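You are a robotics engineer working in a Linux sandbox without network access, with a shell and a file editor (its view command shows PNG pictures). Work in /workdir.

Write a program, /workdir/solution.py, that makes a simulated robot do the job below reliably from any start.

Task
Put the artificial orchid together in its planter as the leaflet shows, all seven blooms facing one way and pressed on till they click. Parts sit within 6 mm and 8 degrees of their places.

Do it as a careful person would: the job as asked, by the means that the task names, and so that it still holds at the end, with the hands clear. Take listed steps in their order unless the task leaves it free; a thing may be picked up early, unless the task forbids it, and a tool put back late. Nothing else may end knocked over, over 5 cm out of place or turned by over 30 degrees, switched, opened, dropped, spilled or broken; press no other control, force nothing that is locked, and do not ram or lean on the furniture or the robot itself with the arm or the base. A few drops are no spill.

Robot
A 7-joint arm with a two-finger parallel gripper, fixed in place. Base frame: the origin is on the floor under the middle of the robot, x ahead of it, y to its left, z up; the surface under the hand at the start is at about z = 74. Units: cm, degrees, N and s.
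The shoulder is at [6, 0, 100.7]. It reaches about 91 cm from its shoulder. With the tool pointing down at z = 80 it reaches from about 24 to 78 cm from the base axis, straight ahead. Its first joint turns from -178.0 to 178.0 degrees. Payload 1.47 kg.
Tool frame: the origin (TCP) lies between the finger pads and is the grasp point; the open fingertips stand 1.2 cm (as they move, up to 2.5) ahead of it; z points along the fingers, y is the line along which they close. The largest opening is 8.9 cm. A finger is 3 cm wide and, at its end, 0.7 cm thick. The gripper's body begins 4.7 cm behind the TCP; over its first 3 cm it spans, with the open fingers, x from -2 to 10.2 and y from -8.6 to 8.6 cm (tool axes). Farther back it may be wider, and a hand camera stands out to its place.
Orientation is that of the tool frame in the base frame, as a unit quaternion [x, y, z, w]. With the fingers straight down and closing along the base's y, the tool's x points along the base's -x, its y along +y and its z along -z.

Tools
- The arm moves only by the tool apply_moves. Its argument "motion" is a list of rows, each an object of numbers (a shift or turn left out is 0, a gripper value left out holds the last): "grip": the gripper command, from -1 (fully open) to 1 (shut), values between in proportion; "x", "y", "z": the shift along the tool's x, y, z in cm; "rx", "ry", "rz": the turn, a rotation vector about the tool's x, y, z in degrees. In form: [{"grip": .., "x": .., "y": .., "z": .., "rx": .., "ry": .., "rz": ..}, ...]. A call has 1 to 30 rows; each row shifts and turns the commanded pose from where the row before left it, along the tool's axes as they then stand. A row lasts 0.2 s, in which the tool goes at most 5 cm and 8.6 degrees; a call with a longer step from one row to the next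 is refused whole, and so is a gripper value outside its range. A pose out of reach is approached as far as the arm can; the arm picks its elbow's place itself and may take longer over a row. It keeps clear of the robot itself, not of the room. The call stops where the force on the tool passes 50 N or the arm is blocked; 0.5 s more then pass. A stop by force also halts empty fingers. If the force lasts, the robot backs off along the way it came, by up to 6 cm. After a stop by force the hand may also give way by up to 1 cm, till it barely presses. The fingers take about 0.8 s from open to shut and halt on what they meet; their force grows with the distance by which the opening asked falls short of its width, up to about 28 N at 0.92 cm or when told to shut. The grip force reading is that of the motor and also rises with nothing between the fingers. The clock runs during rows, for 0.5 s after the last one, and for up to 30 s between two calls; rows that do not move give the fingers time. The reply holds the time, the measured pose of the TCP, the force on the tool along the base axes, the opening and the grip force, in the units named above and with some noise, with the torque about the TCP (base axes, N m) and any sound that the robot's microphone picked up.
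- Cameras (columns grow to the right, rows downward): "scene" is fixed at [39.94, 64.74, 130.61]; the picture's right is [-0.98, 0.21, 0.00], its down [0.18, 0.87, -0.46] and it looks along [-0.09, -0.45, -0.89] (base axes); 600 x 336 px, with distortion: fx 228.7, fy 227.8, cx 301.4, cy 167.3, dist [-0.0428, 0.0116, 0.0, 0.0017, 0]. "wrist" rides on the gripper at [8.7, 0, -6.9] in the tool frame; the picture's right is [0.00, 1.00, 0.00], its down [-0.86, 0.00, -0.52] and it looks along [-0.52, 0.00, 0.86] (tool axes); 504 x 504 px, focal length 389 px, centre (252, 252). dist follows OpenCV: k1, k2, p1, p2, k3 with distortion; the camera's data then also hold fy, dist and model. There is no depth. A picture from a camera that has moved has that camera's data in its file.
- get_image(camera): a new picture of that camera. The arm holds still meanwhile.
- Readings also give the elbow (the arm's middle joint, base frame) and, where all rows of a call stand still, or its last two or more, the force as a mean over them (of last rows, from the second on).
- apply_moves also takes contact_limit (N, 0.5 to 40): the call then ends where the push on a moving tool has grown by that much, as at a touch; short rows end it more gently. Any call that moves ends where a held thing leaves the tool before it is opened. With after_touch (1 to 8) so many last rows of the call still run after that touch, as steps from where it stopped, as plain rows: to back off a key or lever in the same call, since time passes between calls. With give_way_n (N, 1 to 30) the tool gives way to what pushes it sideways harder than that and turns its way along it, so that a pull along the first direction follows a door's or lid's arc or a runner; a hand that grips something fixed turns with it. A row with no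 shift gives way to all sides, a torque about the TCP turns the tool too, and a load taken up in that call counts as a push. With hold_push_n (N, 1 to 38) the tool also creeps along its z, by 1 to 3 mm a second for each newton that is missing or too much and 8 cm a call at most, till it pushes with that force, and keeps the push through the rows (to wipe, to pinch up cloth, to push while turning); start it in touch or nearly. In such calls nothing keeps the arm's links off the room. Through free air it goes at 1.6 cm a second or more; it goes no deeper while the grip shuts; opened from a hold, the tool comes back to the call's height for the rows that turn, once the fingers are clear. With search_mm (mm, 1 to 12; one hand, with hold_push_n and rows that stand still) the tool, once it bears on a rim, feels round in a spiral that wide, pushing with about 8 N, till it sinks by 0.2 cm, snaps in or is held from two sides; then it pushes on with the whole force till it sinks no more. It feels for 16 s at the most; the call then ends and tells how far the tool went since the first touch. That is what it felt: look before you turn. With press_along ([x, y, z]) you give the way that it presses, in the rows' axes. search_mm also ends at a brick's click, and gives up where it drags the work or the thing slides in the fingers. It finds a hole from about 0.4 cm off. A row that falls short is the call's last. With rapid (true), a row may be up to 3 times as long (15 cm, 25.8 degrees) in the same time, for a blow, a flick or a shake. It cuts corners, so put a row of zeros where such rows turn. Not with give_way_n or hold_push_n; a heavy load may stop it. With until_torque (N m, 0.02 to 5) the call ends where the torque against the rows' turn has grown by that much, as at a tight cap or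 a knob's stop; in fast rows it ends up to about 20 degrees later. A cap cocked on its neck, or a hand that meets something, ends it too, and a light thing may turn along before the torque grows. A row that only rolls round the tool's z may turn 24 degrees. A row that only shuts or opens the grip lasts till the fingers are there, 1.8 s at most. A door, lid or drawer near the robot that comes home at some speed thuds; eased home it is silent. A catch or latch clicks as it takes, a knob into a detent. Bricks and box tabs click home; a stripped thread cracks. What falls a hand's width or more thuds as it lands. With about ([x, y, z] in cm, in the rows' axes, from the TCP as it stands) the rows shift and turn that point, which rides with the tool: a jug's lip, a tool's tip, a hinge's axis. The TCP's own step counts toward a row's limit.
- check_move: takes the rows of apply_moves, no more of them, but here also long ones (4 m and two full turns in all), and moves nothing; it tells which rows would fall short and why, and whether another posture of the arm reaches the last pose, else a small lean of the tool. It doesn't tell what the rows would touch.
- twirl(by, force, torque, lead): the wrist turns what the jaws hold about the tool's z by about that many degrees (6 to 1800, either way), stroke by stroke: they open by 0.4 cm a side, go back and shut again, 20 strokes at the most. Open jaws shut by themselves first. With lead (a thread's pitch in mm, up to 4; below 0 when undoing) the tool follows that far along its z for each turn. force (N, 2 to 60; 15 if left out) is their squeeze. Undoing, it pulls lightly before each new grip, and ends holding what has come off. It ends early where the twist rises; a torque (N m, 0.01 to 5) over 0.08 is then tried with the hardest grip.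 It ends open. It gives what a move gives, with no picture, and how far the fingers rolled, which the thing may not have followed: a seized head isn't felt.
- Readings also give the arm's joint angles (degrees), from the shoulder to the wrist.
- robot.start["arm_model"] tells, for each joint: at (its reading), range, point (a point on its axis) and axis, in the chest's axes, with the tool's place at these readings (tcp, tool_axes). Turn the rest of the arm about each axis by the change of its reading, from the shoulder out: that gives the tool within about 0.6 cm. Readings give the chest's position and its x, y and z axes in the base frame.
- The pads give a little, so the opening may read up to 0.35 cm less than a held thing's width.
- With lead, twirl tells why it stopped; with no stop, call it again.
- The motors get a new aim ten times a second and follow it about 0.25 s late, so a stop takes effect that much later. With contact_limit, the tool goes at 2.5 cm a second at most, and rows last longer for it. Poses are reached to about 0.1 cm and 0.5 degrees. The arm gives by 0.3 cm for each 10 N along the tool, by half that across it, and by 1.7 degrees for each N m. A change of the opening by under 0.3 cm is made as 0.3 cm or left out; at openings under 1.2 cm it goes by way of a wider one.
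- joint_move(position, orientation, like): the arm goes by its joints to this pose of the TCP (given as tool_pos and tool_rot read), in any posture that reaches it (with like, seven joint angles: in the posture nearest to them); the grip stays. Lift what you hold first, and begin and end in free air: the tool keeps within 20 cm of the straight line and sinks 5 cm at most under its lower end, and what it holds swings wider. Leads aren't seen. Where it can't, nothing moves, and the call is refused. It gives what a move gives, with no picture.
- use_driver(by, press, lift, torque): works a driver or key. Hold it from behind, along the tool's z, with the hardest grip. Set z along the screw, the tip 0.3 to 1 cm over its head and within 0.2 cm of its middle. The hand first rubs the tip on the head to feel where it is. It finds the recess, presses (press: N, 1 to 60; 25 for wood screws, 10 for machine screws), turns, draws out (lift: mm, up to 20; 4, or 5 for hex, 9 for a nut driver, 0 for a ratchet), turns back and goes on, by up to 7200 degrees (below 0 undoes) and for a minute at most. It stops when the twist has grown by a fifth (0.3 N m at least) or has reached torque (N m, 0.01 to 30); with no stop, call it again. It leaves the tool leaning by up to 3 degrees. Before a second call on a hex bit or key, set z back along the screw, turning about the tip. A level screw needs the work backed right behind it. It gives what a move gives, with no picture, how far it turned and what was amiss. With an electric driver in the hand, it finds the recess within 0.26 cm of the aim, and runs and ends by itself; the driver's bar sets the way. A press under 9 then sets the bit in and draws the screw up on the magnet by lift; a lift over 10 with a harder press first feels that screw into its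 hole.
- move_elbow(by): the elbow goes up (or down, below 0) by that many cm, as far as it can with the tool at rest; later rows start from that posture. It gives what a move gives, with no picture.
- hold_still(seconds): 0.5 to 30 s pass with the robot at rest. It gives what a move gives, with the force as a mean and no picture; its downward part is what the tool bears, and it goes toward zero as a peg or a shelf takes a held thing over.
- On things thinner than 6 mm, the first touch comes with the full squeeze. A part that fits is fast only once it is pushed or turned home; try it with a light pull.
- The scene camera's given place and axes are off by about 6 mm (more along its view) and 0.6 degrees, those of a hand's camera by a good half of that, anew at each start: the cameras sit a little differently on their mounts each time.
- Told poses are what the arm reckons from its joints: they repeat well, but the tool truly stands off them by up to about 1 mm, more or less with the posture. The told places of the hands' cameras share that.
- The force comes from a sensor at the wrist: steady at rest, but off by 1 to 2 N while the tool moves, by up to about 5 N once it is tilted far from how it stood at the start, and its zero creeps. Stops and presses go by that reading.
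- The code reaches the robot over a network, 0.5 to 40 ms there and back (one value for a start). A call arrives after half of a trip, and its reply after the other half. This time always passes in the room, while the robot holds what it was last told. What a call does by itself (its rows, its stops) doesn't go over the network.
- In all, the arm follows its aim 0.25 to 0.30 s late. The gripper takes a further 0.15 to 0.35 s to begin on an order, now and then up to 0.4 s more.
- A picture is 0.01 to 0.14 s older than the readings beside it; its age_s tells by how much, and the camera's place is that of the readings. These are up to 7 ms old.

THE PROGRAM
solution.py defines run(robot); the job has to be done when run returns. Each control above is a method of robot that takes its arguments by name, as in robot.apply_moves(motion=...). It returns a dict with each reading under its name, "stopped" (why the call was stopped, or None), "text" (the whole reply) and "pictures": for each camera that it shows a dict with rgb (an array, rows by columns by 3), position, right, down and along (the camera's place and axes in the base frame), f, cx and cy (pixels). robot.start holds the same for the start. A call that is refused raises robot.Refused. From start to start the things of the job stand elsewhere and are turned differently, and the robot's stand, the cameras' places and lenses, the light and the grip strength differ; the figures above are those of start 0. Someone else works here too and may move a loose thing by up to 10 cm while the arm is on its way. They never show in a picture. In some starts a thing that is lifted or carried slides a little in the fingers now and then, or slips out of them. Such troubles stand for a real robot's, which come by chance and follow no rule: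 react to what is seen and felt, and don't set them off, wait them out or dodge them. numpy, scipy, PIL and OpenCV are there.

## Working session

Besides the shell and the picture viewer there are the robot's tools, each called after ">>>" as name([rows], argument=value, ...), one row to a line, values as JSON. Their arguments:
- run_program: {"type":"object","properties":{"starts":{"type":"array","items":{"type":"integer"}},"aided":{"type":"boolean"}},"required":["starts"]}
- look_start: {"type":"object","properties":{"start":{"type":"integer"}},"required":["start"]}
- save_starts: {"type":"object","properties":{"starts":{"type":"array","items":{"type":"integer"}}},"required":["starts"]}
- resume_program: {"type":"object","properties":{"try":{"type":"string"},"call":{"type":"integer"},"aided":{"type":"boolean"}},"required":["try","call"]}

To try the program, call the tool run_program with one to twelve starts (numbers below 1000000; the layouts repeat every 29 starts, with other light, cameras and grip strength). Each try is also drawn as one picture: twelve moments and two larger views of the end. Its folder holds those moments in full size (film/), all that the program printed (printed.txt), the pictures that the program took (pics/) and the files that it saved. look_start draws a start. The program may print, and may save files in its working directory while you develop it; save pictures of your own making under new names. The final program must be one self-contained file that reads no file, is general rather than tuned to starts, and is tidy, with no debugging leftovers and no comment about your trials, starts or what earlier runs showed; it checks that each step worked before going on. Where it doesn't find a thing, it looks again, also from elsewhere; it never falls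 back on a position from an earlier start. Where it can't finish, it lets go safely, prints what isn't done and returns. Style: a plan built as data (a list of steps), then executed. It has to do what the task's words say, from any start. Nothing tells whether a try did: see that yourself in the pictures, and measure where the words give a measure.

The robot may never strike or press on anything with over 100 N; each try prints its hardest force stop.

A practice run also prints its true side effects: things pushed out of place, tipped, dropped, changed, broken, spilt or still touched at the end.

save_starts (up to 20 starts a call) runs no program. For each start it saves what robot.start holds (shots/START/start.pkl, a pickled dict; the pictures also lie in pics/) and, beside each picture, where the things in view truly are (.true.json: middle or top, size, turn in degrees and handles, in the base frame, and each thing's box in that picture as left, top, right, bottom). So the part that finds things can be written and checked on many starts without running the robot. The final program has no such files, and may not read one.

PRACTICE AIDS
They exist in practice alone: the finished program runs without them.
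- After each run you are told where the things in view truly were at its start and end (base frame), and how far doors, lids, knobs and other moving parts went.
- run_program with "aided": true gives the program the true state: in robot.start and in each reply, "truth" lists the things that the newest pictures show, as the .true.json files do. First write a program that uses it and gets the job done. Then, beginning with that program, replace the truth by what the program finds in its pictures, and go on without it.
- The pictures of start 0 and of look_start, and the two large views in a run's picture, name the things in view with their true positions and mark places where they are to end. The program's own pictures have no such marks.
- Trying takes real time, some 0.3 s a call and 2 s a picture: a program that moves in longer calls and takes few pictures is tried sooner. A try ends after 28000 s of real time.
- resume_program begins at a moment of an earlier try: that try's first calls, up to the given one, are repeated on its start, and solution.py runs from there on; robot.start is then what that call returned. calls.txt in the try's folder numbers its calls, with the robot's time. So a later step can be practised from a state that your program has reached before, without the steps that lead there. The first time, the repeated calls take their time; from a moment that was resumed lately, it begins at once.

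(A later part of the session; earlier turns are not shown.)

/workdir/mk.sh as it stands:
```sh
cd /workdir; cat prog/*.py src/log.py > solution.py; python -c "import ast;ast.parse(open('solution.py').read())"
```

```bash
cd /workdir && cat prog/h_job.py
```

```text
# ---------------------------------------------------------------- the job
JOINTS = {  # how deep a part goes in, the push that means a touch, and the offsets from which its seat is sighted
    'moss': (2.57, 6, [(0, 7, 5), (0, 0, 5), (0, 0, 3.3)]),
    'leaf': (PEG, 2, [(0, 0, 4.5), (0, 0, 8), (0, 0, 2.6)]),
    'spike': (PEG, 2, [(0, 0, 4.5), (0, 0, 8), (0, 0, 2.6)]),
    'bloom': (PIN_TOP - PIN_FOOT, 2, [(0, 0, 3), (0, 0, 7), (0, 0, 1.25)]),
}
REST_HEIGHT = 1.3
FACING = {'short spike': 90, 'tall spike': -90}


def overreach(moss, socket):
    """By how much the pins would be out of easy reach with the short spike in that socket of the moss."""
    pins = np.concatenate([apply(moss @ SOCKETS['spike'][i], SHAPES[kind].seats)
                           for kind, i in (('short spike', socket), ('tall spike', 1 - socket))]) - SHOULDER
    return np.maximum(0, np.hypot(length(pins[:, :2]) - 7.6, pins[:, 2] + 29.5) - 61.4).sum()


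def overhang(moss, bloom):
    """By how much the finished orchid would stand in the way of a hand over that bloom."""
    x, y, _ = apply(inverse(moss), bloom.place)
    return max(0, 11 - math.hypot(max(0, abs(x) - 17), y))


def best_sides(part):
    """Groups of directions in a part, the best first, that may point up as it is laid on the table."""
    if part.sort == 'leaf':
        return [[resting_up(part.shape, side) for side in (Y, -Y)]]
    if part.sort == 'bloom':
        return [[X, -X]]
    return [[cos(tilt) * side + sin(tilt) * Z for side in (Y, -Y)] for tilt in (0, 25, 45) if part.sort == 'spike']


class Job(Bench):
    """The steps of the assembly. Each one checks its outcome and raises Trouble if that is not as it should be."""

    def vacant(self, seats):
        return [seat for seat in seats if all(length(thing.place - seat.T[:3, 3]) > 1.2
                                              for thing in self.things if thing.base is seat.base)]

    def seats(self, kind, base):
        """The seats that the next part of that kind may take."""
        if kind == 'moss':
            return self.vacant([Seat(base, upright(0, 0, MOSS_HEIGHT, yaw)) for yaw in (0, 180)])
        if kind == 'bloom':
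            pins = sorted(base.shape.seats, key=lambda pin: pin[2])
            return self.vacant([Seat(base, upright(*pin, FACING[base.kind])) for pin in pins])[:1]
        if kind == 'short spike':
            costs = [overreach(base.T, socket) for socket in (0, 1)]
            return [Seat(base, T) for T, cost in zip(SOCKETS['spike'], costs) if cost < min(costs) + 1]
        return self.vacant([Seat(base, T) for T in SOCKETS.get(kind, SOCKETS['spike'])])

    def stands(self, part):
        """The places in the racks where a part can wait to be gripped anew."""
        seats = [Seat(rack, local @ turn(Z, yaw)) for rack in self.things if rack.kind in RACKS
                 for local in {T.tobytes(): T for kind, T in RACKS[rack.kind]
                               if (kind == 'bloom') == (part.kind == 'bloom')}.values()
                 for yaw in (0, 90, 180, 270) if part.kind != 'moss']
        return [seat for seat in seats if all(apart(seat.T, T)[0] > 2 or apart(seat.T, T)[1] > 20 for T in self.shunned)
                and lift_room(part.at(seat.T), self.besides(part, seat.base)) > 0.8]

    def rests(self, part, ups):
        """Roomy places on the table where a part can be laid with one of those directions of its own up."""
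        spots = np.array([polar(radius, azimuth, 0) for radius, azimuth in grid(range(44, 69, 3), range(-60, 100, 3))])
        points, room, seats = thin_out(part.shape.skin, 1.5), self.the('room'), []
        others, column = self.besides(part, room), np.outer(TABLE + np.array([11, 18, 25]), Z)
        merits = ball_room(others, spots[:, None] + column, np.full(3, 9)) - 0.1 * np.abs(length(spots) - 53)
        merits += 0.5 * np.minimum(self.inland(spots), 10)
        for up, yaw in itertools.product(ups, range(0, 360, 45)):
            T = turn(Z, yaw) @ inverse(frame(up, np.roll(up, 1) + 0.1, part.shape.middle))
            T[2, 3] += TABLE + REST_HEIGHT - apply(T, part.shape.hull)[:, 2].min()
            lying = spots[:, None] + apply(T, points)
            on_table = np.flatnonzero((self.inland(lying).min(1) > 0) & (self.inland(spots) > 5))
            gaps = ball_room(others, lying[on_table], np.zeros(len(points)))
            if gaps.max(initial=0) > 1.5:
                best = on_table[np.argmax(np.where(gaps > 1.5, gaps + 0.7 * merits[on_table], -99))]
                seats.append(Seat(room, shift(spots[best]) @ T))
        return seats

    # ---- planning
    def plan(self, part, seats):
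        return plan_transfer(part, seats, self.besides(part), self.arm.joints, self.carried)

    def plan_over(self, part, stops, onward, penalty):
        """A transfer to one of the stops from which the part can go on to a seat in the onward lists, if any."""
        for _ in range(6):
            first = self.plan(part, stops)
            if not first:
                return None
            there = Thing(part.kind, raised(first.seat.T, -REST_HEIGHT * (first.seat.base.kind == 'room')))
            second = cheapest(plan_transfer(there, seats, self.besides(part), self.arm.joints) for seats in onward)
            if second or not onward:
                first.cost += penalty + (second.cost if second else 0)
                return first
            stops.remove(first.seat)
        return None

    def plan_over_rack(self, part, seats):
        return self.plan_over(part, self.stands(part), [seats], 30)

    def plan_over_table(self, part, seats):
        """A transfer that lays a part where it is easier to take: with a better side up, or else as it lies now."""
        checks = [seats, self.stands(part)] if part.kind == 'bloom' else []
        for ups, onward in [(ups, checks) for ups in best_sides(part)] + [([part.T[2, :3]], [])]:
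            transfer = self.plan_over(part, self.rests(part, ups), onward, 250)
            if transfer:
                return transfer
        return None

    def delay(self, part):
        """A cost that puts off a part that gave trouble, and brings forward a bloom that will be hard to get at."""
        if part.kind != 'bloom':
            return 40 * part.failures
        return 40 * part.failures - 25 * overhang(self.the('moss').T, part) - (0 if part.seat else 900)

    def choose(self, kind, seats):
        """The next transfer that brings a part of that kind nearer to one of the seats."""
        parts = [self.held] if self.held else [part for part in self.every(kind) if not part.base or part.base.kind in RACKS]
        if not parts:
            raise Trouble(f'no {kind} is to be seen')
        for part in parts:
            if not (part.seat or part.examined or self.held):
                self.examine(part)
        best, setbacks = None, self.carried.attempts // 2 if self.held else 0
        plans = [(self.plan, 80), (self.plan_over_rack, 300), (self.plan_over_table, 450)]
        for rank, (plan, good_enough) in enumerate(plans):
            for part in sorted(parts, key=lambda part: (self.delay(part), length(part.place - SHOULDER))):
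                transfer = plan(part, seats) if not best or best.cost > good_enough else None
                if transfer:
                    transfer.cost += self.delay(part) - min(map(self.delay, parts)) + 600 * max(0, setbacks - rank)
                    best = cheapest([best, transfer])
        if not best:
            raise Trouble(f'the hand has no way to put a {kind} in its place')
        return best

    # ---- handling
    def take(self, transfer):
        """Shuts the fingers on the part where it stands."""
        part, family, standoff = transfer.part, transfer.family, STANDOFF[transfer.part.sort]
        part.failures += 1
        self.arm.set_hand(family.opening)
        start, ways = pick_ways(part.T @ transfer.grasp @ family.skew, standoff)
        if not self.go([start], ways):
            raise Trouble(f'the arm cannot get to the {part.kind}')
        view, part.examined = self.picture(), False
        if part.base and part.base.kind in RACKS:
            self.track(part.base, [view])
        if self.track(part, [view]) is False:
            raise Trouble(f'the {part.kind} is not where it was')
        tool = part.T @ transfer.grasp @ family.skew
        part.missed.append(transfer.grasp)
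        self.move(backed(tool, 0.8 * standoff), step=1, rest=0)
        if self.move(tool, step=0.5, contact_limit=4) and apart(self.arm.tool, tool)[0] > 0.4:
            self.move(backed(tool, standoff), step=1)
            raise Trouble(f'the fingers met something beside the {part.kind}')
        self.arm.set_hand(0)
        if not max(0.15, family.width - 0.6) < self.arm.width < family.width + 0.6:
            self.arm.set_hand(family.opening)
            self.move(backed(tool, standoff), step=1)
            raise Trouble(f'the fingers did not close on the {part.kind}')
        x, _, z, _, lean, _ = offset(tool, self.arm.tool)
        transfer.grasp = transfer.grasp @ nudge([x, 0, z, 0, lean, 0])
        part.failures, part.missed = 0, []

    def pick(self, transfer):
        self.take(transfer)
        self.carried, transfer.part.seat = transfer, None
        self.move(raised(self.arm.tool, STANDOFF[transfer.part.sort]), step=1)
        self.track_hold(self.picture())

    def tool_for(self, seat, *shifted):
        """The tool pose that has the held part so far off its seat."""
        return seat.T @ shift(*shifted) @ self.carried.grasp

    def headroom(self, seat, low, high):
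        """The greatest height, from low to high, to which the held part can be raised over its seat."""
        heights = np.arange(low, high + 0.1, 0.5)
        room = self.space(self.besides(seat.base)).tool_room([self.tool_for(seat, 0, 0, height) for height in heights])
        return heights[np.logical_and.accumulate(room > min(1, room[0]) - 0.1)][-1]

    def sight(self, seat, offsets):
        """Follows the held part and its base in pictures taken with the part at each of the offsets."""
        views, known = [], False
        for away in offsets:
            if self.carried.blind and away[2] < STANDOFF['spike']:
                self.gauge(seat)
            before = self.arm.tool
            if self.move(self.tool_for(seat, *away), step=1, contact_limit=5):
                self.move(before, step=1)
                raise Trouble(f'the {self.held.kind} met something on its way')
            views.append(self.picture())
            known |= self.track_hold(views[-1])
            if self.track(seat.base, views) is False:
                raise Trouble(f'the {seat.base.kind} is not where it was')
        if not known:
            raise Trouble(f'the pictures do not show how the {self.held.kind} lies in the hand')

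    def gauge(self, seat):
        """Finds by a touch beside its socket how far down the held spike reaches."""
        self.move(self.tool_for(seat, 1.4, 0, PEG + 3), step=1, contact_limit=5)
        if self.move(self.tool_for(seat, 1.4, 0, PEG - 3), step=0.3, contact_limit=2):
            self.carried.grasp = shift(0, 0, offset(seat.T, self.held.T)[2] - PEG) @ self.carried.grasp
        self.move(self.tool_for(seat, 1.4, 0, PEG + 0.6), step=0.5)

    def place(self, seat):
        """Brings the held part over its seat, sets it in and lets go."""
        part, standoff = self.held, STANDOFF[self.held.sort] + 2 * self.carried.blind
        depth, touch, offsets = JOINTS[part.sort]
        ways = place_ways(self.tool_for(seat, 0, 0, 0), standoff)[1]
        x, y, z = np.add(offsets[0], 2 * self.carried.blind * Z)
        self.carried.attempts += 1
        if not self.go([self.tool_for(seat, x, side * y, z) for side in ((1, -1) if y else (1,))], ways):
            raise Trouble(f'the arm cannot bring the {part.kind} to its place')
        high, low = self.headroom(seat, standoff, offsets[1][2]), offsets[2][2]
        self.sight(seat, [offset(seat.T, part.T)[:3], (0, 0, high), (0, 0, low)])
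        for _ in range(4):
            clicks = self.arm.clicks
            self.move(self.tool_for(seat, 0, 0, low - 0.1), step=0.3)
            self.move(self.tool_for(seat, 0, 0, -0.1), step=0.3, contact_limit=touch)
            if offset(seat.T, part.T)[2] > depth - 0.35:
                self.feel_for_hole(touch)
            if offset(seat.T, part.T)[2] < depth - 0.35:
                if self.click_on(seat, clicks) if seat.base.sort == 'spike' else self.push_home(seat, depth):
                    return self.release(seat)
            part.failures += 1
            self.move(raised(self.arm.tool, standoff - offset(seat.T, part.T)[2]), step=0.7)
            self.sight(seat, [(0, 0, high), (0, 0, low)])
        self.move(self.tool_for(seat, 0, 0, high), step=1)
        raise Trouble(f'the {part.kind} does not go into its place')

    def lay_down(self, seat):
        """Lowers the held part to the table as far as the fingers allow, and lets go."""
        part, tool = self.held, self.tool_for(seat, 0, 0, 0)
        start, ways = place_ways(tool, STANDOFF[part.sort])
        if not self.go([start], ways):
            raise Trouble(f'the arm cannot lay the {part.kind} down')
        drop = min(REST_HEIGHT, hand_room(self.besides(), tool[None], self.carried.family.opening)[0] - 0.25)
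        self.move(raised(tool, -drop), step=0.5, contact_limit=3)
        part.T = raised(part.T, TABLE - apply(part.T, part.shape.hull)[:, 2].min())
        self.let_go()

    def let_go(self):
        transfer, self.carried = self.carried, None
        self.arm.set_hand(transfer.family.opening)
        self.move(backed(self.arm.tool, STANDOFF[transfer.part.sort]), step=1)

    def feel_for_hole(self, push):
        self.arm.call('apply_moves', motion=[{'grip': self.arm.grip}] * 3, hold_push_n=push,
                      search_mm=8 if self.carried.blind else 3, press_along=(-self.arm.tool[2, :3]).tolist())
        self.check_grip()

    def push_home(self, seat, depth):
        """Tells whether the part could be pushed to the bottom of its seat."""
        part = self.held
        self.track_hold(self.picture())
        miss = offset(seat.T, part.T)
        if 0.25 < miss[2] < depth - 0.35 and length(miss[:2]) < 0.7:
            self.move(raised(self.arm.tool, -miss[2] - 0.1), step=0.2, contact_limit=8)
            self.track_hold(self.picture())
            miss = offset(seat.T, part.T)
        return miss[2] < 0.6 and length(miss[:2]) < 0.7

    def press(self, clicks, limit):
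        """Presses down bit by bit till there is a new click, or the push is at its limit or has ceased to grow."""
        zero, pushes = self.arm.force[2], [-9, -9, -9, 0]
        while self.arm.clicks == clicks and pushes[-4] + 1 < pushes[-1] < limit:
            self.move(raised(self.arm.tool, -0.2), rest=2)
            pushes.append(self.arm.force[2] - zero)
        for _ in range(4):
            if self.arm.force[2] - zero > 2.5:
                self.move(raised(self.arm.tool, (self.arm.force[2] - zero) / 18), rest=2)

    def click_on(self, seat, clicks):
        """Presses a bloom on, by the grip or else with the fingertips on its cap. Tells whether it clicked."""
        self.press(clicks, 22)
        if self.arm.clicks == clicks:
            view = self.picture()
            if self.track_hold(view) and self.track(seat.base, [view]) and apart(seat.T, self.held.T)[0] < 0.5:
                self.press_cap(seat, clicks)
        return self.arm.clicks > clicks

    def press_cap(self, seat, clicks):
        """Lets go of a bloom on its pin and presses its cap with the fingertips. Grips it again if that fails."""
        transfer, tool = self.carried, seat.T @ self.carried.planned
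        tools = np.array([raised(tool, height) for height in np.arange(1, 5, 0.25)])
        above = tools[np.argmax(hand_room([self.held.at(seat.T)], tools, 0.9) > 0.1)]
        self.arm.set_hand(transfer.family.opening)
        self.move(raised(above, 0.6), step=0.5)
        self.arm.set_hand(0.9)
        self.move(raised(above, -0.8), step=0.3, contact_limit=2)
        self.press(clicks, 28)
        self.move(raised(above, 0.6), step=0.5)
        if self.arm.clicks == clicks:
            self.arm.set_hand(transfer.family.opening)
            self.move(tool, step=0.3, contact_limit=3)
            self.arm.set_hand(0)
            transfer.grasp = rigid(inverse(seat.T) @ self.arm.tool)

    def seated(self, part, views):
        """Tells whether the part sits as it should, as far as the views show."""
        part.T = part.seat.T
        return self.track(part, views, (0.9, 0.5, 0.3, 0.15, 0.1), 0.35) is not False and part.sits_true

    def release(self, seat):
        part = self.held
        self.let_go()
        part.seat, part.failures, views = seat, 0, [self.picture()]
        if not self.seated(part, views) and not self.seated(part, self.look(part.middle, unlike=views)):
            part.failures += 1
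            raise Trouble(f'the {part.kind} does not sit in its place')

    # ---- steps
    def fitted(self, kind, base):
        return [part for part in self.every(kind) if part.base and part.base.kind == base]

    def fit_parts(self, kind, base, count):
        """Fits parts of a kind to the base till it has so many."""
        for _ in range(4 * count):
            if len(self.fitted(kind, base)) >= count:
                return
            seats = self.seats(kind, self.the(base))
            if not self.held:
                self.pick(self.choose(kind, seats))
            seat = self.choose(kind, seats).seat
            if seat.base.kind == 'room':
                self.lay_down(seat)
            else:
                self.shunned.append(seat.T)
                self.place(seat)
                self.shunned.pop()
        raise Trouble(f'no grip brings the {kind} to its place')

    def strain(self, moss):
        """How hard it would be to fit the blooms with the moss at that pose."""
        crowding = sorted(overhang(moss, bloom) for bloom in self.every('bloom'))
        crowding[-2:] = [max(0.3 * amount, amount - 1.5) for amount in crowding[-2:]]
        return min(overreach(moss, 0), overreach(moss, 1)) + sum(crowding)

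    def make_room(self):
        """Slides the planter, by its moss, if the pins would be out of reach or the blooms hard to get at."""
        moss, planter = self.the('moss'), self.the('planter')
        for _ in range(3):
            if self.held or self.strain(moss.T) < 1.5 or len(self.family(moss)) > 5:
                return
            transfer = plan_transfer(moss, [Seat(moss, np.eye(4))], self.besides(moss), self.arm.joints)
            goal = self.better_place(transfer, self.family(planter)) if transfer else None
            if goal is None:
                return
            self.take(transfer)
            self.move(goal @ transfer.grasp, step=0.6)
            self.relocate(moss, self.arm.tool @ inverse(transfer.grasp))
            self.arm.set_hand(transfer.family.opening)
            self.move(backed(self.arm.tool, STANDOFF['moss']), step=1)
            if not self.track(moss, [self.picture()]):
                raise Trouble('the planter did not follow the hand')

    def better_place(self, transfer, movers):
        """A pose of the moss that strains the arm less, and to which planter and hand have a free way, or None."""
        def cost(goal):
            distance, twist = apart(moss.T, goal)
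            return 6 * self.strain(goal) + distance + 0.2 * twist

        def room(poses, points):
            return ball_room(others, apply(poses, points), np.zeros(len(points))).min()
        moss, others = transfer.part, self.besides(self.the('room'), *movers)
        body = thin_out(np.concatenate([moss.local(apply(thing.T, thing.shape.skin)) for thing in movers]), 1.0)
        leaves = thin_out(np.concatenate([apply(T, SHAPES[kind].skin) for kind in ('long leaf', 'short leaf')
                                          for T in SOCKETS[kind]]), 1.0)
        goals = [shift(x, y, 0) @ moss.T @ turn(Z, yaw * math.hypot(x, y))
                 for x, y, yaw in grid(range(-24, 25, 2), range(-24, 25, 2), (0, -1, 1))]
        for goal in sorted(goals, key=cost):
            if cost(goal) > cost(moss.T) - 3:
                return None
            way = np.array(between(moss.T, goal, 8))
            if (room(way, body) > 1.2 and room(way[-1:], np.r_[body, leaves]) > 2 and self.inland(goal[:3, 3]) > 0
                    and hand_room(others, way @ transfer.grasp, transfer.family.opening).min() > 1.2):
                return goal
        return None

    def inspect(self):
        """Looks the orchid over from all round."""
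        moss = self.the('moss')
        views = self.look(moss.place + 10 * Z, 3, 32)
        for part in self.family(moss):
            if self.track(part, views, enough=0.4) is False or not part.sits_true:
                part.failures += 1
                raise Trouble(f'a {part.kind} does not sit in its place')

    def give_up(self):
        """Puts what the hand holds in a rack or on the table, and tells what is not done."""
        with contextlib.suppress(Trouble, self.arm.robot.Refused):
            transfer = self.held and self.plan(self.held, self.stands(self.held))
            if transfer:
                self.place(transfer.seat)
        with contextlib.suppress(Trouble, self.arm.robot.Refused):
            transfer = self.held and self.plan_over_table(self.held, [])
            if transfer:
                self.lay_down(transfer.seat)
        with contextlib.suppress(Trouble, self.arm.robot.Refused):
            if self.held:
                self.move(raised(self.arm.tool, TABLE - self.arm.tool[2, 3]), step=1, contact_limit=3)
                self.let_go()
        self.arm.move(raised(self.arm.tool, 8), step=1, contact_limit=5)
        for step, *arguments in PLAN:
            if step is Job.fit_parts and len(self.fitted(*arguments[:2])) < arguments[2]:
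                kind, base, count = arguments
                print(f'Not done: the {base} has {len(self.fitted(kind, base))} of {count} of the part "{kind}".')
        print('The orchid has not passed its last check.')


PLAN = [
    (Job.survey,),
    (Job.fit_parts, 'moss', 'planter', 1),
    (Job.make_room,),
    (Job.fit_parts, 'long leaf', 'moss', 2),
    (Job.fit_parts, 'short leaf', 'moss', 2),
    (Job.make_room,),
    (Job.fit_parts, 'short spike', 'moss', 1),
    (Job.fit_parts, 'bloom', 'short spike', 3),
    (Job.fit_parts, 'tall spike', 'moss', 1),
    (Job.fit_parts, 'bloom', 'tall spike', 4),
    (Job.inspect,),
]
ROUNDS = 6


def run(robot):
    """Goes through the plan, and after any trouble through it again; steps that are done do nothing."""
    job = Job(robot)
    for _ in range(ROUNDS):
        try:
            for step, *arguments in PLAN:
                step(job, *arguments)
        except (Trouble, robot.Refused) as trouble:
            print(f'Looking again: {trouble}.')
        else:
            print('The orchid is put together.')
            return
    job.give_up()
```

```bash
cd /workdir && sh mk.sh && cat src/log.py && cat tmp/sum.py && cat tmp/k2.py && cat tmp/drop.py
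```

```text
import pickle, time, traceback, sys
_L={'pics':[],'depth':0,'job':None,'on':0};_F=open('log.txt','w')
def note(*a):
    j=_L['job'];print('%6.1f'%(j.arm.reading['time_s'] if j else 0),' '*_L['depth'],*a,file=_F,flush=True)
def _d(x):
    if isinstance(x,Thing): return x.kind+str(x.place.round(1).tolist()).replace(' ','')
    if isinstance(x,Seat): return 'seat:'+x.base.kind+str(x.local[:3,3].round(1).tolist()).replace(' ','')+'%.0f'%yaw_of(x.local)
    if isinstance(x,Transfer): return f"<{_d(x.part)} {x.family.name}{offset(np.eye(4),x.family.skew)[3]:.0f} lean {angle((x.part.T@x.grasp)[:3,2],-Z):.0f}/{angle((x.seat.T@x.grasp)[:3,2],-Z):.0f} {_d(x.seat)} cost {x.cost:.0f}>"
    if isinstance(x,(list,tuple)): return '[%d]'%len(x)
    if isinstance(x,np.ndarray): return str(x[:3,3].round(1)) if x.shape==(4,4) else ''
    if isinstance(x,View): return ''
    return str(x)
def _state():
    j=_L['job'];return (j.camera.mount,j.camera.gain,[(t.kind,t.T.copy()) for t in j.things])
def _wrap(cls,name,quiet=False):
    f=getattr(cls,name,None)
    if f is None: return
    def g(s,*a,**k):
        _L['job']=s;t0=time.process_time()
        if not quiet: note(name,*map(_d,a))
        _L['depth']+=1
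        try: r=f(s,*a,**k)
        except Trouble as e:
            if not getattr(e,'told',0): note('TROUBLE',e);e.told=1
            raise
        finally: _L['depth']-=1
        dt=time.process_time()-t0
        if quiet==1 or (quiet==2 and not r): note(name,*map(_d,a),'->',_d(r),'(%.0fs)'%dt if dt>2 else '')
        return r
    setattr(cls,name,g)
_fit=fit
def fit(thing,views,others,*a,**k):
    r=_fit(thing,views,others,*a,**k)
    if _L['on']: _L['fits'].append((round(float(r[1]),2),int(r[2])))
    return r
def _wrapfit(name):
    f=getattr(Bench,name)
    def g(s,*a,**k):
        t=s.held if name=='track_hold' else a[0];T=t.T.copy();_L['on']=1;_L['fits']=[]
        try: r=f(s,*a,**k)
        finally: _L['on']=0
        F=_L['fits'];note(' #%d'%(len(_L['pics'])-1),name,t.kind,r,F[0] if len(F)==1 else (F[0],max(F[1:]),len(F)),(t.place-T[:3,3]).round(2),offset(T,t.T)[3:].round(1),_err(t))
        if _L['pics']: _L['pics'][-1][3]=_state();_L['pics'][-1][6]=_dump(s)
        return r
    setattr(Bench,name,g)
_NAME={'stone planter':'planter','moss block':'moss','leaf block':'leaf rack','spike block':'spike rack','bloom peg block':'bloom rack','short flower spike':'short spike','tall flower spike':'tall spike','orchid bloom':'bloom'}
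def _err(t):
    c=apply(t.T,(t.shape.hull.min(0)+t.shape.hull.max(0))/2)
    D=[c-x['centre'] for x in _L.get('truth') or () if isinstance(x,dict) and _NAME.get(x['name'],x['name'])==t.kind]
    return 'err '+str(min(D,key=length).round(1)) if D else ''
_feel=Job.feel_for_hole
def _feel2(s,*a):
    t=s.arm.reading['time_s'];_feel(s,*a);note('  feel %.0fs'%(s.arm.reading['time_s']-t),[l.split(': ',1)[1][:40] for l in s.arm.reading['text'].split('\n') if l.startswith(('the tool went','stopped'))])
Job.feel_for_hole=_feel2
_rel=Job.release
def _rel2(s,seat): note('  SEATED',s.held.kind,s.carried.family.name,seat.base.kind,offset(seat.T,s.held.T).round(2));return _rel(s,seat)
Job.release=_rel2
_wrapfit('track');_wrapfit('track_hold')
for n in ('survey','examine','pick','place','release','make_room','click_on','press_cap','gauge','fit_parts','inspect','lay_down','give_up'): _wrap(Job,n)
for n in ('plan','plan_over_rack','plan_over_table','choose','push_home','better_place'): _wrap(Job,n,1)
for n in ('go',): _wrap(Job,n,2)
_pic=Bench.picture
def _picture(s):
    _L['job']=s;v=_pic(s);p=_L['last']
    _L['pics'].append([sys._getframe(1).f_code.co_name,{k:x for k,x in p.items() if k!='rgb'},{k:x for k,x in s.arm.reading.items() if k not in ('pictures','truth')},_state(),_L.get('truth'),_L['calls'],_dump(s)])
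    return v
Bench.picture=_picture
_move=Bench.move
def _mv(s,*T,**k):
    r=_move(s,*T,**k)
    if k.get('contact_limit') and (k['contact_limit']!=5 or r) or k.get('rest')==2:
        note('  move',k.get('contact_limit',''),'left',(T[-1][:3,3]-s.arm.tool[:3,3]).round(2),'F',s.arm.force,'w',s.arm.width,'STOP' if r else '')
    return r
Bench.move=_mv
class _Robot:
    def __init__(s,r): s.r=r;s.start=r.start;s.Refused=r.Refused;_L['calls']=0
    def __getattr__(s,n):
        def g(**k):
            try: r=getattr(s.r,n)(**k)
            except s.r.Refused as e: note('REFUSED',n,str(e)[:30],np.round(k.get('like',0)));raise
            _L['calls']+=1
            if n=='get_image': _L['last']=r['pictures'][k['camera']];_L['truth']=r.get('truth')
            else:
                x=[l[:160] for l in r['text'].split('\n') if l.startswith('heard')]
                if x or (r['stopped'] and not k.get('contact_limit')): note('  !!',n,'call',_L['calls'],r['stopped'],x,'F',r['force'],'w',r['gripper_width'])
                if n=='apply_moves' and len(k['motion'])==1 and k['motion'][0]=={'grip':1.0}: note('  shut w',r['gripper_width'],'F',r['force'])
            return r
        return g
_run=run
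PLAN=[(getattr(Job,f.__name__),*a) for f,*a in PLAN]
def run(robot):
    try: _run(_Robot(robot))
    except Exception: note(traceback.format_exc());print(traceback.format_exc()[-400:])
    finally:
        note('END cpu %.0f'%time.process_time(),[(t.kind,t.base.kind) for t in _L['job'].things if t.base and t.base.kind not in RACKS].__len__())
        pickle.dump(_L['pics'],open('pics.pkl','wb'))
def _mkthing(kind): return Thing(kind,None)
def _mkfam(kind,i): return grasps_of(kind)[i]
class _P(pickle.Pickler):
    def persistent_id(s,o):
        if isinstance(o,(Block,Part)): return ('s',[k for k,v in SHAPES.items() if v is o][0])
        if isinstance(o,Grasps): return ('g',)+[(k,i) for k in list(STOCK)+['moss'] if k==_L['job'].carried.part.kind for i,f in enumerate(grasps_of(k)) if f is o][0]
        if isinstance(o,type) and o in (Thing,Seat,Transfer,Camera): return ('c',o.__name__)
    def reducer_override(s,o):
        if isinstance(o,(Thing,Seat,Transfer,Camera)): return (object.__new__,(type(o),),dict(o.__dict__))
        return NotImplemented
class _U(pickle.Unpickler):
    def persistent_load(s,p): return SHAPES[p[1]] if p[0]=='s' else globals()[p[1]] if p[0]=='c' else grasps_of(p[1])[p[2]]
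import io
def _dump(j):
    b=io.BytesIO();_P(b).dump(({k:v for k,v in j.__dict__.items() if k!='arm'},j.arm.grip));return b.getvalue()
def restore(j,run,i):
    import glob
    d,g=_U(io.BytesIO(pickle.load(open(sorted(glob.glob('/workdir/runs/%s*'%run))[-1]+'/pics.pkl','rb'))[i][6])).load()
    j.__dict__.update(d);j.arm.grip=g;_L['job']=j;return j
def restore_old(j,run,i,fam):
    import glob
    n,p,r,(m,g,th),tr,call=pickle.load(open(sorted(glob.glob('/workdir/runs/%s*'%run))[-1]+'/pics.pkl','rb'))[i][:6]
    j.camera.mount,j.camera.gain=m,g;j.things=[Thing(k,T) for k,T in th];j.sweeps=j.calibrated=1;j.arm.grip=1.;_L['job']=j
    t=min([t for t in j.things if isinstance(t.shape,Part) or t.kind=="moss"],key=lambda t:length(t.middle-j.arm.tool[:3,3]))
    j.carried=Transfer(t,grasps_of(t.kind)[fam],inverse(t.T)@j.arm.tool,None,0);return j
def say(j,tag):
    r=j.arm.reading;print(f"{tag}: t={r['time_s']} F={r['force']} w={r['gripper_width']}",
        [l[:260] for l in r['text'].split('\n') if not l.startswith(('time_s','tool_','force','wrist_t','gripper_w','grasp_f','joint ang','elbow','chest','joints allow','mean force'))] or '')
import sys,glob,re
# compact per-placement summary; with a second argument only the unusual lines
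brief=len(sys.argv)>2
for d in sorted(glob.glob('/workdir/runs/%s*'%sys.argv[1])):
    print('==',d.split('/')[-1]);cur=''
    def flush():
        global cur
        if cur and (not brief or re.search(r'[!<R]|\{(?!snap)|S\(0\.[4-9]|\d\d°|[5-9]°|c[3-9]\d\d|room',cur) or cur.count(' t')>1+cur.startswith(' ')+('tall' in cur[:12])): print(cur)
        cur=''
    for l in open(d+'/log.txt'):
        t=l[:6].strip();b=l[6:].strip()
        m=re.match(r'pick <(.*?)\[.*?\] ([\w-]+) lean (\S+) seat:(.*?)\[.* cost (\d+)',b)
        if m: flush();cur=f"{float(t):.0f} {m[1]} {m[2]} {m[3]}>{m[4]} c{m[5]}:"
        elif b.startswith('shut w'): cur+=' w'+b.split()[2]
        elif re.match(r'move [2-3]',b): cur+=' t'+re.findall(r'-?\d+\.\d*',b.split('left')[1].split(']')[0])[2]
        elif b.startswith('feel'): cur+=' f'+b.split()[1]+'('+re.findall(r'-?\d+\.\d+',b.split(']')[0]+' 0.0')[-2]+(')' if 'sank' in b else ' '+b.split("', '")[-1][:14]+')' if "', '" in b else ' none)') if 'feel 0s' not in b and re.findall(r'\[-?\d',b) else ' f?'
        elif b.startswith('SEATED'): V=list(map(float,b[b.index('[')+1:-1].split()));cur+=' S(%.2f %.2f %.0f°)'%((V[0]**2+V[1]**2)**.5,V[2],sum(x*x for x in V[3:])**.5)
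        elif b.startswith('TROUBLE'): cur+=' !%s@%.0f'%(b[8:],float(t));flush()
        elif b.startswith('!!') and 'it sank' in b: pass
        elif b.startswith('!!'): cur+=' {'+re.sub(r'.*call \d+ ','',b)[:60].split(' F [')[0].replace("None ['heard: ",'').replace("']",'')+'}'
        elif b.startswith('REFUSED'): cur+=' R'
        elif re.search(r'#\d+ track.* False',b): cur+=' <'+re.sub(r' ?track| False','',b.split('[')[0]).strip()+'>'
        elif b.startswith('END') or 'Error' in l: flush();print(l.strip()[:150])
exec(open('/workdir/tmp/lib.py').read())
class R: start={'joint angles':[15,2,0,108,0,69,-130.],'gripper_width':8}
for s in map(int,sys.argv[1:]):
    t0=time.time();j=Job(R);cam,V=views_of(rawlog(s),j.camera);S=[v for v in V if v.name=='survey'];tr=truth_of(s)
    j.start_afresh(S);j.find_blocks(S);j.find_in_racks(S);j.find_loose(S)
    tr=tr if isinstance(tr,list) else list(tr.values())
    out=[]
    for t in j.things[1:]:
        c=apply(t.T,(t.shape.hull.min(0)+t.shape.hull.max(0))/2)
        D=[c-x['centre'] for x in tr if NAME.get(x['name'])==t.kind]
        e=min(D,key=length) if D else np.full(3,99)
        if length(e[:2])>(.5 if t.kind!='leaflet' else 1.5) or (t.kind=='leaflet' and t.score<1.4) or (isinstance(t.shape,Part) and not t.seat and t.score<.85): out.append('%s %s s%.2f'%(t.kind,e.round(1),t.score))
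    print(s,len(j.things),j.missing(),[k for k in PATTERNS if not j.every(k)],out,'%.0fs'%(time.time()-t0),flush=True)
    pickle.dump((cam.mount,cam.gain,[(t.kind,t.T) for t in j.things[1:]]),open(f'/workdir/tmp/new{s}.pkl','wb'))

ROUNDS=16
_D={'armed':0,'n':0,'rng':None,'last':None}
_place=Job.place
def _place2(s,seat):
    if _D['rng'] is None: _D['rng']=np.random.default_rng(int(s.the('planter').place[0]*3)+SEED)
    k=s.held.kind;key=(k,seat.base.kind,len(s.fitted(k,seat.base.kind)))
    if seat.base.kind not in RACKS and _D['n']<MOST and key!=_D['last'] and _D['rng'].random()<DROP.get(s.held.sort,0):
        _D['last']=key;_D['n']+=1;_D['armed']=1
    return _place(s,seat)
Job.place=_place2
_route=Space.route
def _route2(s,start,goal,gap):
    p=_route(s,start,goal,gap)
    if p and _D['armed']:
        j=_L['job'];Q=np.array([start]+p);d=np.r_[0,np.cumsum(np.abs(np.diff(Q,axis=0)).max(1))];u=d[-1]*min(1,_D['rng'].uniform(0.05,1.15));_D['armed']=0
        for q in Q[1:][d[1:]<u]: j.arm.swing(q)
        j.arm.swing(np.array([np.interp(u,d,c) for c in Q.T])+1e-3)
        note('!! DROP call 0',j.held.kind,j.arm.tool[:3,3].round(0))
        j.arm.set_hand(j.carried.family.width+2.5);j.arm.call('hold_still',seconds=1);j.arm.set_hand(0);j.check_grip()
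        note('!! call 0 NOT DROPPED');return _route(s,j.arm.joints,goal,gap)
    return p
Space.route=_route2
```

>>> run_program(starts=[46,47,48,50,51,52], aided=true)

```text
start 46: the program ran to its end; ended at 1037 s after 721 calls; force stops 0; side effects: none; picture: runs/041_start46/film.png
truly, at the start (base frame, cm): stone planter middle [57.2, 2.1, 77.5], turned 14.0 degrees; moss block middle [38.5, 3.8, 76.0], turned 96.0 degrees; long leaf middle [62.4, 10.2, 75.3], turned -176.0 degrees; long leaf middle [57.0, 44.2, 75.3], turned 49.0 degrees; short leaf middle [30.9, 43.3, 75.2], turned 123.0 degrees; short leaf middle [48.2, 12.5, 75.2], turned 137.0 degrees; short flower spike middle [58.6, -27.1, 82.7], turned -83.0 degrees; tall flower spike middle [64.1, -26.2, 86.7], turned -83.0 degrees; orchid bloom middle [44.4, -14.8, 78.5], turned -94.0 degrees; orchid bloom middle [43.9, -21.6, 78.5], turned -94.0 degrees; orchid bloom middle [43.5, -28.4, 78.5], turned -94.0 degrees; orchid bloom middle [43.0, -35.2, 78.5], turned -94.0 degrees; orchid bloom middle [37.4, -17.7, 78.5], turned -94.0 degrees; orchid bloom middle [36.9, -24.5, 78.5], turned -94.0 degrees; orchid bloom middle [36.5, -31.3, 78.5], turned -94.0 degrees; leaf block middle [48.5, 29.5, 75.5], turned -90.0 degrees
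truly, at the end (base frame, cm): stone planter middle [54.0, 0.5, 77.5], turned 14.0 degrees; moss block middle [54.0, 0.5, 80.4], turned 14.0 degrees; long leaf middle [41.8, -2.6, 84.2], turned -166.0 degrees; long leaf middle [66.3, 3.7, 84.2], turned 14.0 degrees; short leaf middle [52.7, 5.8, 84.2], turned 104.0 degrees; short leaf middle [55.4, -4.7, 84.2], turned -76.0 degrees; short flower spike middle [64.7, 3.4, 88.2], turned -166.0 degrees; tall flower spike middle [45.8, -1.5, 92.2], turned -166.0 degrees; orchid bloom middle [65.3, 3.8, 97.2], turned -166.0 degrees; orchid bloom middle [39.0, -3.0, 102.6], turned -165.0 degrees; orchid bloom middle [49.1, -0.4, 105.0], turned -166.0 degrees; orchid bloom middle [44.0, -1.7, 105.0], turned -165.0 degrees; orchid bloom middle [70.3, 5.1, 95.3], turned -166.0 degrees; orchid bloom middle [60.1, 2.5, 97.3], turned -166.0 degrees; orchid bloom middle [54.4, 1.0, 103.0], turned -166.0 degrees; leaf block middle [48.5, 29.5, 75.5], turned -90.0 degrees
The orchid is put together.

start 47: the program ran to its end; ended at 1089 s after 768 calls; force stops 0; side effects: none; picture: runs/041_start47/film.png
truly, at the start (base frame, cm): stone planter middle [43.2, 33.8, 77.5], turned -38.0 degrees; moss block middle [34.8, 21.6, 76.0], turned 159.0 degrees; long leaf middle [38.0, 76.8, 75.3], turned -82.0 degrees; long leaf middle [13.3, 59.7, 75.3], turned -89.0 degrees; short leaf middle [40.4, 52.4, 75.2], turned 138.0 degrees; short leaf middle [20.5, 39.0, 75.2], turned -152.0 degrees; short flower spike middle [70.8, 14.3, 82.7], turned -56.0 degrees; tall flower spike middle [75.3, 17.7, 86.7], turned -56.0 degrees; orchid bloom middle [53.9, 18.5, 78.5], turned -41.0 degrees; orchid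 bloom middle [59.1, 14.1, 78.5], turned -41.0 degrees; orchid bloom middle [64.2, 9.6, 78.5], turned -41.0 degrees; orchid bloom middle [69.4, 5.2, 78.5], turned -41.0 degrees; orchid bloom middle [52.1, 11.1, 78.5], turned -41.0 degrees; orchid bloom middle [57.2, 6.7, 78.5], turned -41.0 degrees; orchid bloom middle [62.4, 2.3, 78.5], turned -41.0 degrees; bloom peg block middle [59.4, 9.2, 75.9], turned -41.0 degrees
truly, at the end (base frame, cm): stone planter middle [48.2, 36.0, 77.5], turned -37.0 degrees; moss block middle [48.2, 36.0, 80.4], turned -37.0 degrees; long leaf middle [58.3, 28.4, 84.2], turned -37.0 degrees; long leaf middle [38.1, 43.6, 84.2], turned 143.0 degrees; short leaf middle [51.5, 40.3, 84.2], turned 53.0 degrees; short leaf middle [44.9, 31.7, 84.2], turned -127.0 degrees; short flower spike middle [39.4, 42.6, 88.2], turned -37.0 degrees; tall flower spike middle [54.9, 30.9, 92.2], turned -37.0 degrees; orchid bloom middle [34.5, 45.9, 95.3], turned -37.0 degrees; orchid bloom middle [47.7, 36.1, 103.0], turned -36.0 degrees; orchid bloom middle [52.0, 32.8, 105.0], turned -37.0 degrees; orchid bloom middle [56.3, 29.6, 105.0], turned -38.0 degrees; orchid bloom middle [42.9, 39.6, 97.3], turned -37.0 degrees; orchid bloom middle [38.6, 42.8, 97.2], turned -41.0 degrees; orchid bloom middle [60.4, 26.5, 102.6], turned -37.0 degrees; bloom peg block middle [59.2, 9.2, 75.9], turned -40.0 degrees
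Looking again: the moss met something on its way.
The orchid is put together.

start 48: the program ran to its end; ended at 1330 s after 872 calls; force stops 0; side effects: none; picture: runs/041_start48/film.png
truly, at the start (base frame, cm): stone planter middle [46.9, 28.8, 77.5], turned -43.0 degrees; moss block middle [38.8, 20.3, 76.0], turned -36.0 degrees; long leaf middle [19.9, 51.9, 78.7], turned 158.0 degrees; short leaf middle [19.0, 44.3, 78.8], turned 158.0 degrees; short leaf middle [48.6, 42.7, 75.2], turned -167.0 degrees; short flower spike middle [77.7, 13.8, 82.7], turned -45.0 degrees; tall flower spike middle [81.4, 17.9, 86.7], turned -45.0 degrees; orchid bloom middle [62.3, 17.7, 78.5], turned -64.0 degrees; orchid bloom middle [65.3, 11.6, 78.5], turned -64.0 degrees; orchid bloom middle [68.3, 5.5, 78.5], turned -64.0 degrees; orchid bloom middle [71.3, -0.6, 78.5], turned -64.0 degrees; orchid bloom middle [57.7, 11.6, 78.5], turned -64.0 degrees; orchid bloom middle [60.7, 5.5, 78.5], turned -64.0 degrees; orchid bloom middle [63.7, -0.6, 78.5], turned -64.0 degrees; bloom peg block middle [63.7, 7.0, 75.9], turned -64.0 degrees
truly, at the end (base frame, cm): stone planter middle [40.0, 32.3, 77.5], turned -44.0 degrees; moss block middle [39.9, 32.2, 80.4], turned 136.0 degrees; long leaf middle [30.8, 40.9, 84.2], turned 136.0 degrees; long leaf middle [49.1, 23.5, 84.2], turned -44.0 degrees; short leaf middle [36.2, 28.3, 84.2], turned -134.0 degrees; short leaf middle [43.7, 36.1, 84.2], turned 46.0 degrees; short flower spike middle [31.8, 39.7, 88.2], turned -44.0 degrees; tall flower spike middle [46.0, 26.4, 92.2], turned -44.0 degrees; orchid bloom middle [31.1, 39.9, 97.2], turned -45.0 degrees; orchid bloom middle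 [50.9, 21.4, 102.6], turned -44.0 degrees; orchid bloom middle [43.3, 28.6, 105.0], turned -44.0 degrees; orchid bloom middle [47.2, 24.9, 105.0], turned -40.0 degrees; orchid bloom middle [27.4, 43.5, 95.3], turned -43.0 degrees; orchid bloom middle [34.9, 36.2, 97.3], turned -43.0 degrees; orchid bloom middle [39.4, 32.3, 103.0], turned -41.0 degrees; leaf block middle [22.1, 46.9, 75.5], turned -23.0 degrees
Looking again: the bloom met something on its way.
The orchid is put together.

start 50: the program ran to its end; ended at 1095 s after 761 calls; force stops 0; side effects: none; picture: runs/041_start50/film.png
truly, at the start (base frame, cm): stone planter middle [43.1, 38.7, 77.5], turned -44.0 degrees; moss block middle [33.1, 26.8, 76.0], turned -83.0 degrees; long leaf middle [38.0, 65.6, 75.3], turned -23.0 degrees; long leaf middle [48.7, 52.8, 75.3], turned -13.0 degrees; short leaf middle [7.1, 60.6, 75.2], turned 53.0 degrees; short leaf middle [22.9, 53.9, 76.8], turned -84.0 degrees; short flower spike middle [66.0, 22.4, 82.7], turned -53.0 degrees; tall flower spike middle [70.3, 26.0, 86.7], turned -53.0 degrees; orchid bloom middle [46.5, 16.2, 78.5], turned -25.0 degrees; orchid bloom middle [52.7, 13.2, 78.5], turned -25.0 degrees; orchid bloom middle [58.8, 10.3, 78.5], turned -25.0 degrees; orchid bloom middle [65.0, 7.4, 78.5], turned -25.0 degrees; orchid bloom middle [46.7, 8.6, 78.5], turned -25.0 degrees; orchid bloom middle [52.8, 5.6, 78.5], turned -25.0 degrees; orchid bloom middle [59.0, 2.7, 78.5], turned -25.0 degrees; bloom peg block middle [54.3, 8.6, 75.9], turned -25.0 degrees
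truly, at the end (base frame, cm): stone planter middle [43.1, 38.7, 77.5], turned -44.0 degrees; moss block middle [43.1, 38.7, 80.4], turned -44.0 degrees; long leaf middle [52.2, 29.9, 84.2], turned -44.0 degrees; long leaf middle [34.0, 47.5, 84.2], turned 136.0 degrees; short leaf middle [46.9, 42.6, 84.2], turned 46.0 degrees; short leaf middle [39.3, 34.8, 84.2], turned -134.0 degrees; short flower spike middle [35.1, 46.4, 88.2], turned -44.0 degrees; tall flower spike middle [49.2, 32.9, 92.2], turned -44.0 degrees; orchid bloom middle [38.3, 43.0, 97.3], turned -44.0 degrees; orchid bloom middle [42.7, 39.0, 103.0], turned -45.0 degrees; orchid bloom middle [46.6, 35.2, 105.0], turned -41.0 degrees; orchid bloom middle [50.4, 31.5, 105.0], turned -43.0 degrees; orchid bloom middle [30.8, 50.2, 95.3], turned -44.0 degrees; orchid bloom middle [34.5, 46.6, 97.2], turned -44.0 degrees; orchid bloom middle [54.1, 27.9, 102.6], turned -44.0 degrees; leaf block middle [24.2, 51.5, 75.5], turned -46.0 degrees
The orchid is put together.

start 51: the program ran to its end; ended at 1240 s after 843 calls; force stops 0; side effects: none; picture: runs/041_start51/film.png
truly, at the start (base frame, cm): stone planter middle [47.7, 36.6, 77.5], turned -140.0 degrees; moss block middle [49.0, 22.3, 76.0], turned -132.0 degrees; long leaf middle [37.0, 70.6, 75.3], turned -85.0 degrees; long leaf middle [43.5, 48.4, 75.3], turned -147.0 degrees; short leaf middle [35.2, 24.8, 75.2], turned -68.0 degrees; short leaf middle [16.2, 51.1, 75.2], turned -91.0 degrees; short flower spike middle [70.7, 15.8, 82.7], turned -41.0 degrees; tall flower spike middle [74.1, 20.2, 86.7], turned -41.0 degrees; orchid bloom middle [58.0, 16.9, 78.5], turned -47.0 degrees; orchid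 bloom middle [62.6, 11.9, 78.5], turned -47.0 degrees; orchid bloom middle [67.3, 7.0, 78.5], turned -47.0 degrees; orchid bloom middle [72.0, 2.0, 78.5], turned -47.0 degrees; orchid bloom middle [55.4, 9.7, 78.5], turned -47.0 degrees; orchid bloom middle [60.0, 4.8, 78.5], turned -47.0 degrees; orchid bloom middle [64.7, -0.2, 78.5], turned -47.0 degrees; leaf block middle [23.7, 48.9, 75.5], turned -47.0 degrees
truly, at the end (base frame, cm): stone planter middle [47.5, 26.6, 77.5], turned -133.0 degrees; moss block middle [47.6, 26.6, 80.4], turned -133.0 degrees; long leaf middle [56.3, 35.8, 84.2], turned 47.0 degrees; long leaf middle [38.9, 17.4, 84.2], turned -133.0 degrees; short leaf middle [51.6, 22.9, 84.2], turned -43.0 degrees; short leaf middle [43.7, 30.3, 84.2], turned 137.0 degrees; short flower spike middle [55.1, 34.7, 88.2], turned -133.0 degrees; tall flower spike middle [41.8, 20.4, 92.2], turned -133.0 degrees; orchid bloom middle [40.4, 19.3, 105.0], turned -133.0 degrees; orchid bloom middle [55.4, 35.4, 97.2], turned -133.0 degrees; orchid bloom middle [36.9, 15.5, 102.6], turned -134.0 degrees; orchid bloom middle [44.0, 23.1, 105.0], turned -134.0 degrees; orchid bloom middle [51.7, 31.5, 97.3], turned -134.0 degrees; orchid bloom middle [58.9, 39.1, 95.3], turned -134.0 degrees; orchid bloom middle [47.8, 27.1, 103.0], turned -133.0 degrees; leaf block middle [23.8, 48.5, 75.5], turned -48.0 degrees
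Looking again: the long leaf is not where it was.
The orchid is put together.

start 52: the program ran to its end; ended at 1212 s after 770 calls; force stops 0; side effects: none; picture: runs/041_start52/film.png
truly, at the start (base frame, cm): stone planter middle [44.0, 39.4, 77.5], turned -134.0 degrees; moss block middle [23.6, 32.8, 76.0], turned -11.0 degrees; long leaf middle [22.3, 75.0, 75.3], turned -156.0 degrees; long leaf middle [37.1, 53.3, 75.3], turned -155.0 degrees; short leaf middle [4.6, 44.6, 75.2], turned 31.0 degrees; short leaf middle [20.0, 51.9, 75.2], turned -150.0 degrees; short flower spike middle [67.1, 23.4, 82.7], turned -36.0 degrees; tall flower spike middle [70.2, 28.1, 86.7], turned -36.0 degrees; orchid bloom middle [45.3, 27.9, 78.5], turned -41.0 degrees; orchid bloom middle [50.5, 23.5, 78.5], turned -41.0 degrees; orchid bloom middle [55.6, 19.0, 78.5], turned -41.0 degrees; orchid bloom middle [60.7, 14.5, 78.5], turned -41.0 degrees; orchid bloom middle [43.4, 20.5, 78.5], turned -41.0 degrees; orchid bloom middle [48.6, 16.1, 78.5], turned -41.0 degrees; orchid bloom middle [53.7, 11.6, 78.5], turned -41.0 degrees; bloom peg block middle [50.7, 18.6, 75.9], turned -41.0 degrees
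truly, at the end (base frame, cm): stone planter middle [37.0, 37.3, 77.5], turned -135.0 degrees; moss block middle [37.0, 37.4, 80.4], turned -135.0 degrees; long leaf middle [46.0, 46.2, 84.2], turned 45.0 degrees; long leaf middle [28.1, 28.5, 84.2], turned -135.0 degrees; short leaf middle [33.2, 41.2, 84.2], turned 135.0 degrees; short leaf middle [40.9, 33.5, 84.2], turned -45.0 degrees; short flower spike middle [44.8, 45.2, 88.2], turned -135.0 degrees; tall flower spike middle [31.2, 31.3, 92.2], turned -135.0 degrees; orchid bloom middle [29.9, 30.0, 105.0], turned -135.0 degrees; orchid bloom middle [37.5, 37.6, 103.0], turned -136.0 degrees; orchid bloom middle [26.2, 26.4, 102.6], turned -135.0 degrees; orchid bloom middle [33.7, 33.7, 105.0], turned -136.0 degrees; orchid bloom middle [41.3, 42.2, 97.3], turned -136.0 degrees; orchid bloom middle [45.0, 45.9, 97.2], turned -135.0 degrees; orchid bloom middle [48.7, 49.5, 95.3], turned -135.0 degrees; bloom peg block middle [50.6, 18.7, 75.9], turned -41.0 degrees
The orchid is put together.
```

```bash
cd /workdir && python tmp/sum.py 041 b
```

```text
== 041_start46
1037.0  END cpu 141 14
== 041_start47
70 moss sides0 0/0>planter c26: w5.62 !the moss met something on its way@114
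218 long leaf faces0 13/67>moss c123: w1.04 R R t-0.18 S(0.03 0.11 0°)
1088.8  END cpu 166 14
== 041_start48
767 bloom cap0 3/1>tall spike c56: w1.43 t-1.19 f18s(-0.07 none) t-1.39 f17s(0.09 none) t-1.28 f17s(-0.34 none) t-1.49 f22s(-0.13 none) !the bloom met something on its way@946
 t-1.48 f17s(-0.42 none) t-1.62 f16s(-2.49) t-0.88 f17s(-0.01 none) t-0.72 f17s(-0.07 none) t-0.68 {snap} S(0.37 2.85 10°)
1330.2  END cpu 155 14
== 041_start50
1095.0  END cpu 180 14
== 041_start51
76 moss sides0 0/0>planter c23: w5.6 S(0.03 0.03 0°) w5.6 w5.6 !the long leaf is not where it was@205
312 long leaf faces0 25/61>moss c294: w0.95 t-2.27 f23s(-0.03 none) S(0.45 -0.03 2°)
1240.3  END cpu 167 14
== 041_start52
252 long leaf faces20 29/68>leaf rack c366: w1.04 t-2.32 f23s(-0.07 none) S(0.25 0.02 5°)
353 long leaf edges0 1/0>moss c48: w4.97 t-2.4 f23s(-0.2 none) S(0.29 0.04 2°) R R R R R R R
1022 bloom cap0 43/45>tall spike c290: w1.44 t-1.03 f17s(-0.03 none) t-1.03 f17s(-0.03 none) t-1.03 f17s(-0.08 none) t-1.02 f16s(-0.81) {snap} S(0.05 0.05 1°)
1212.2  END cpu 189 14
```

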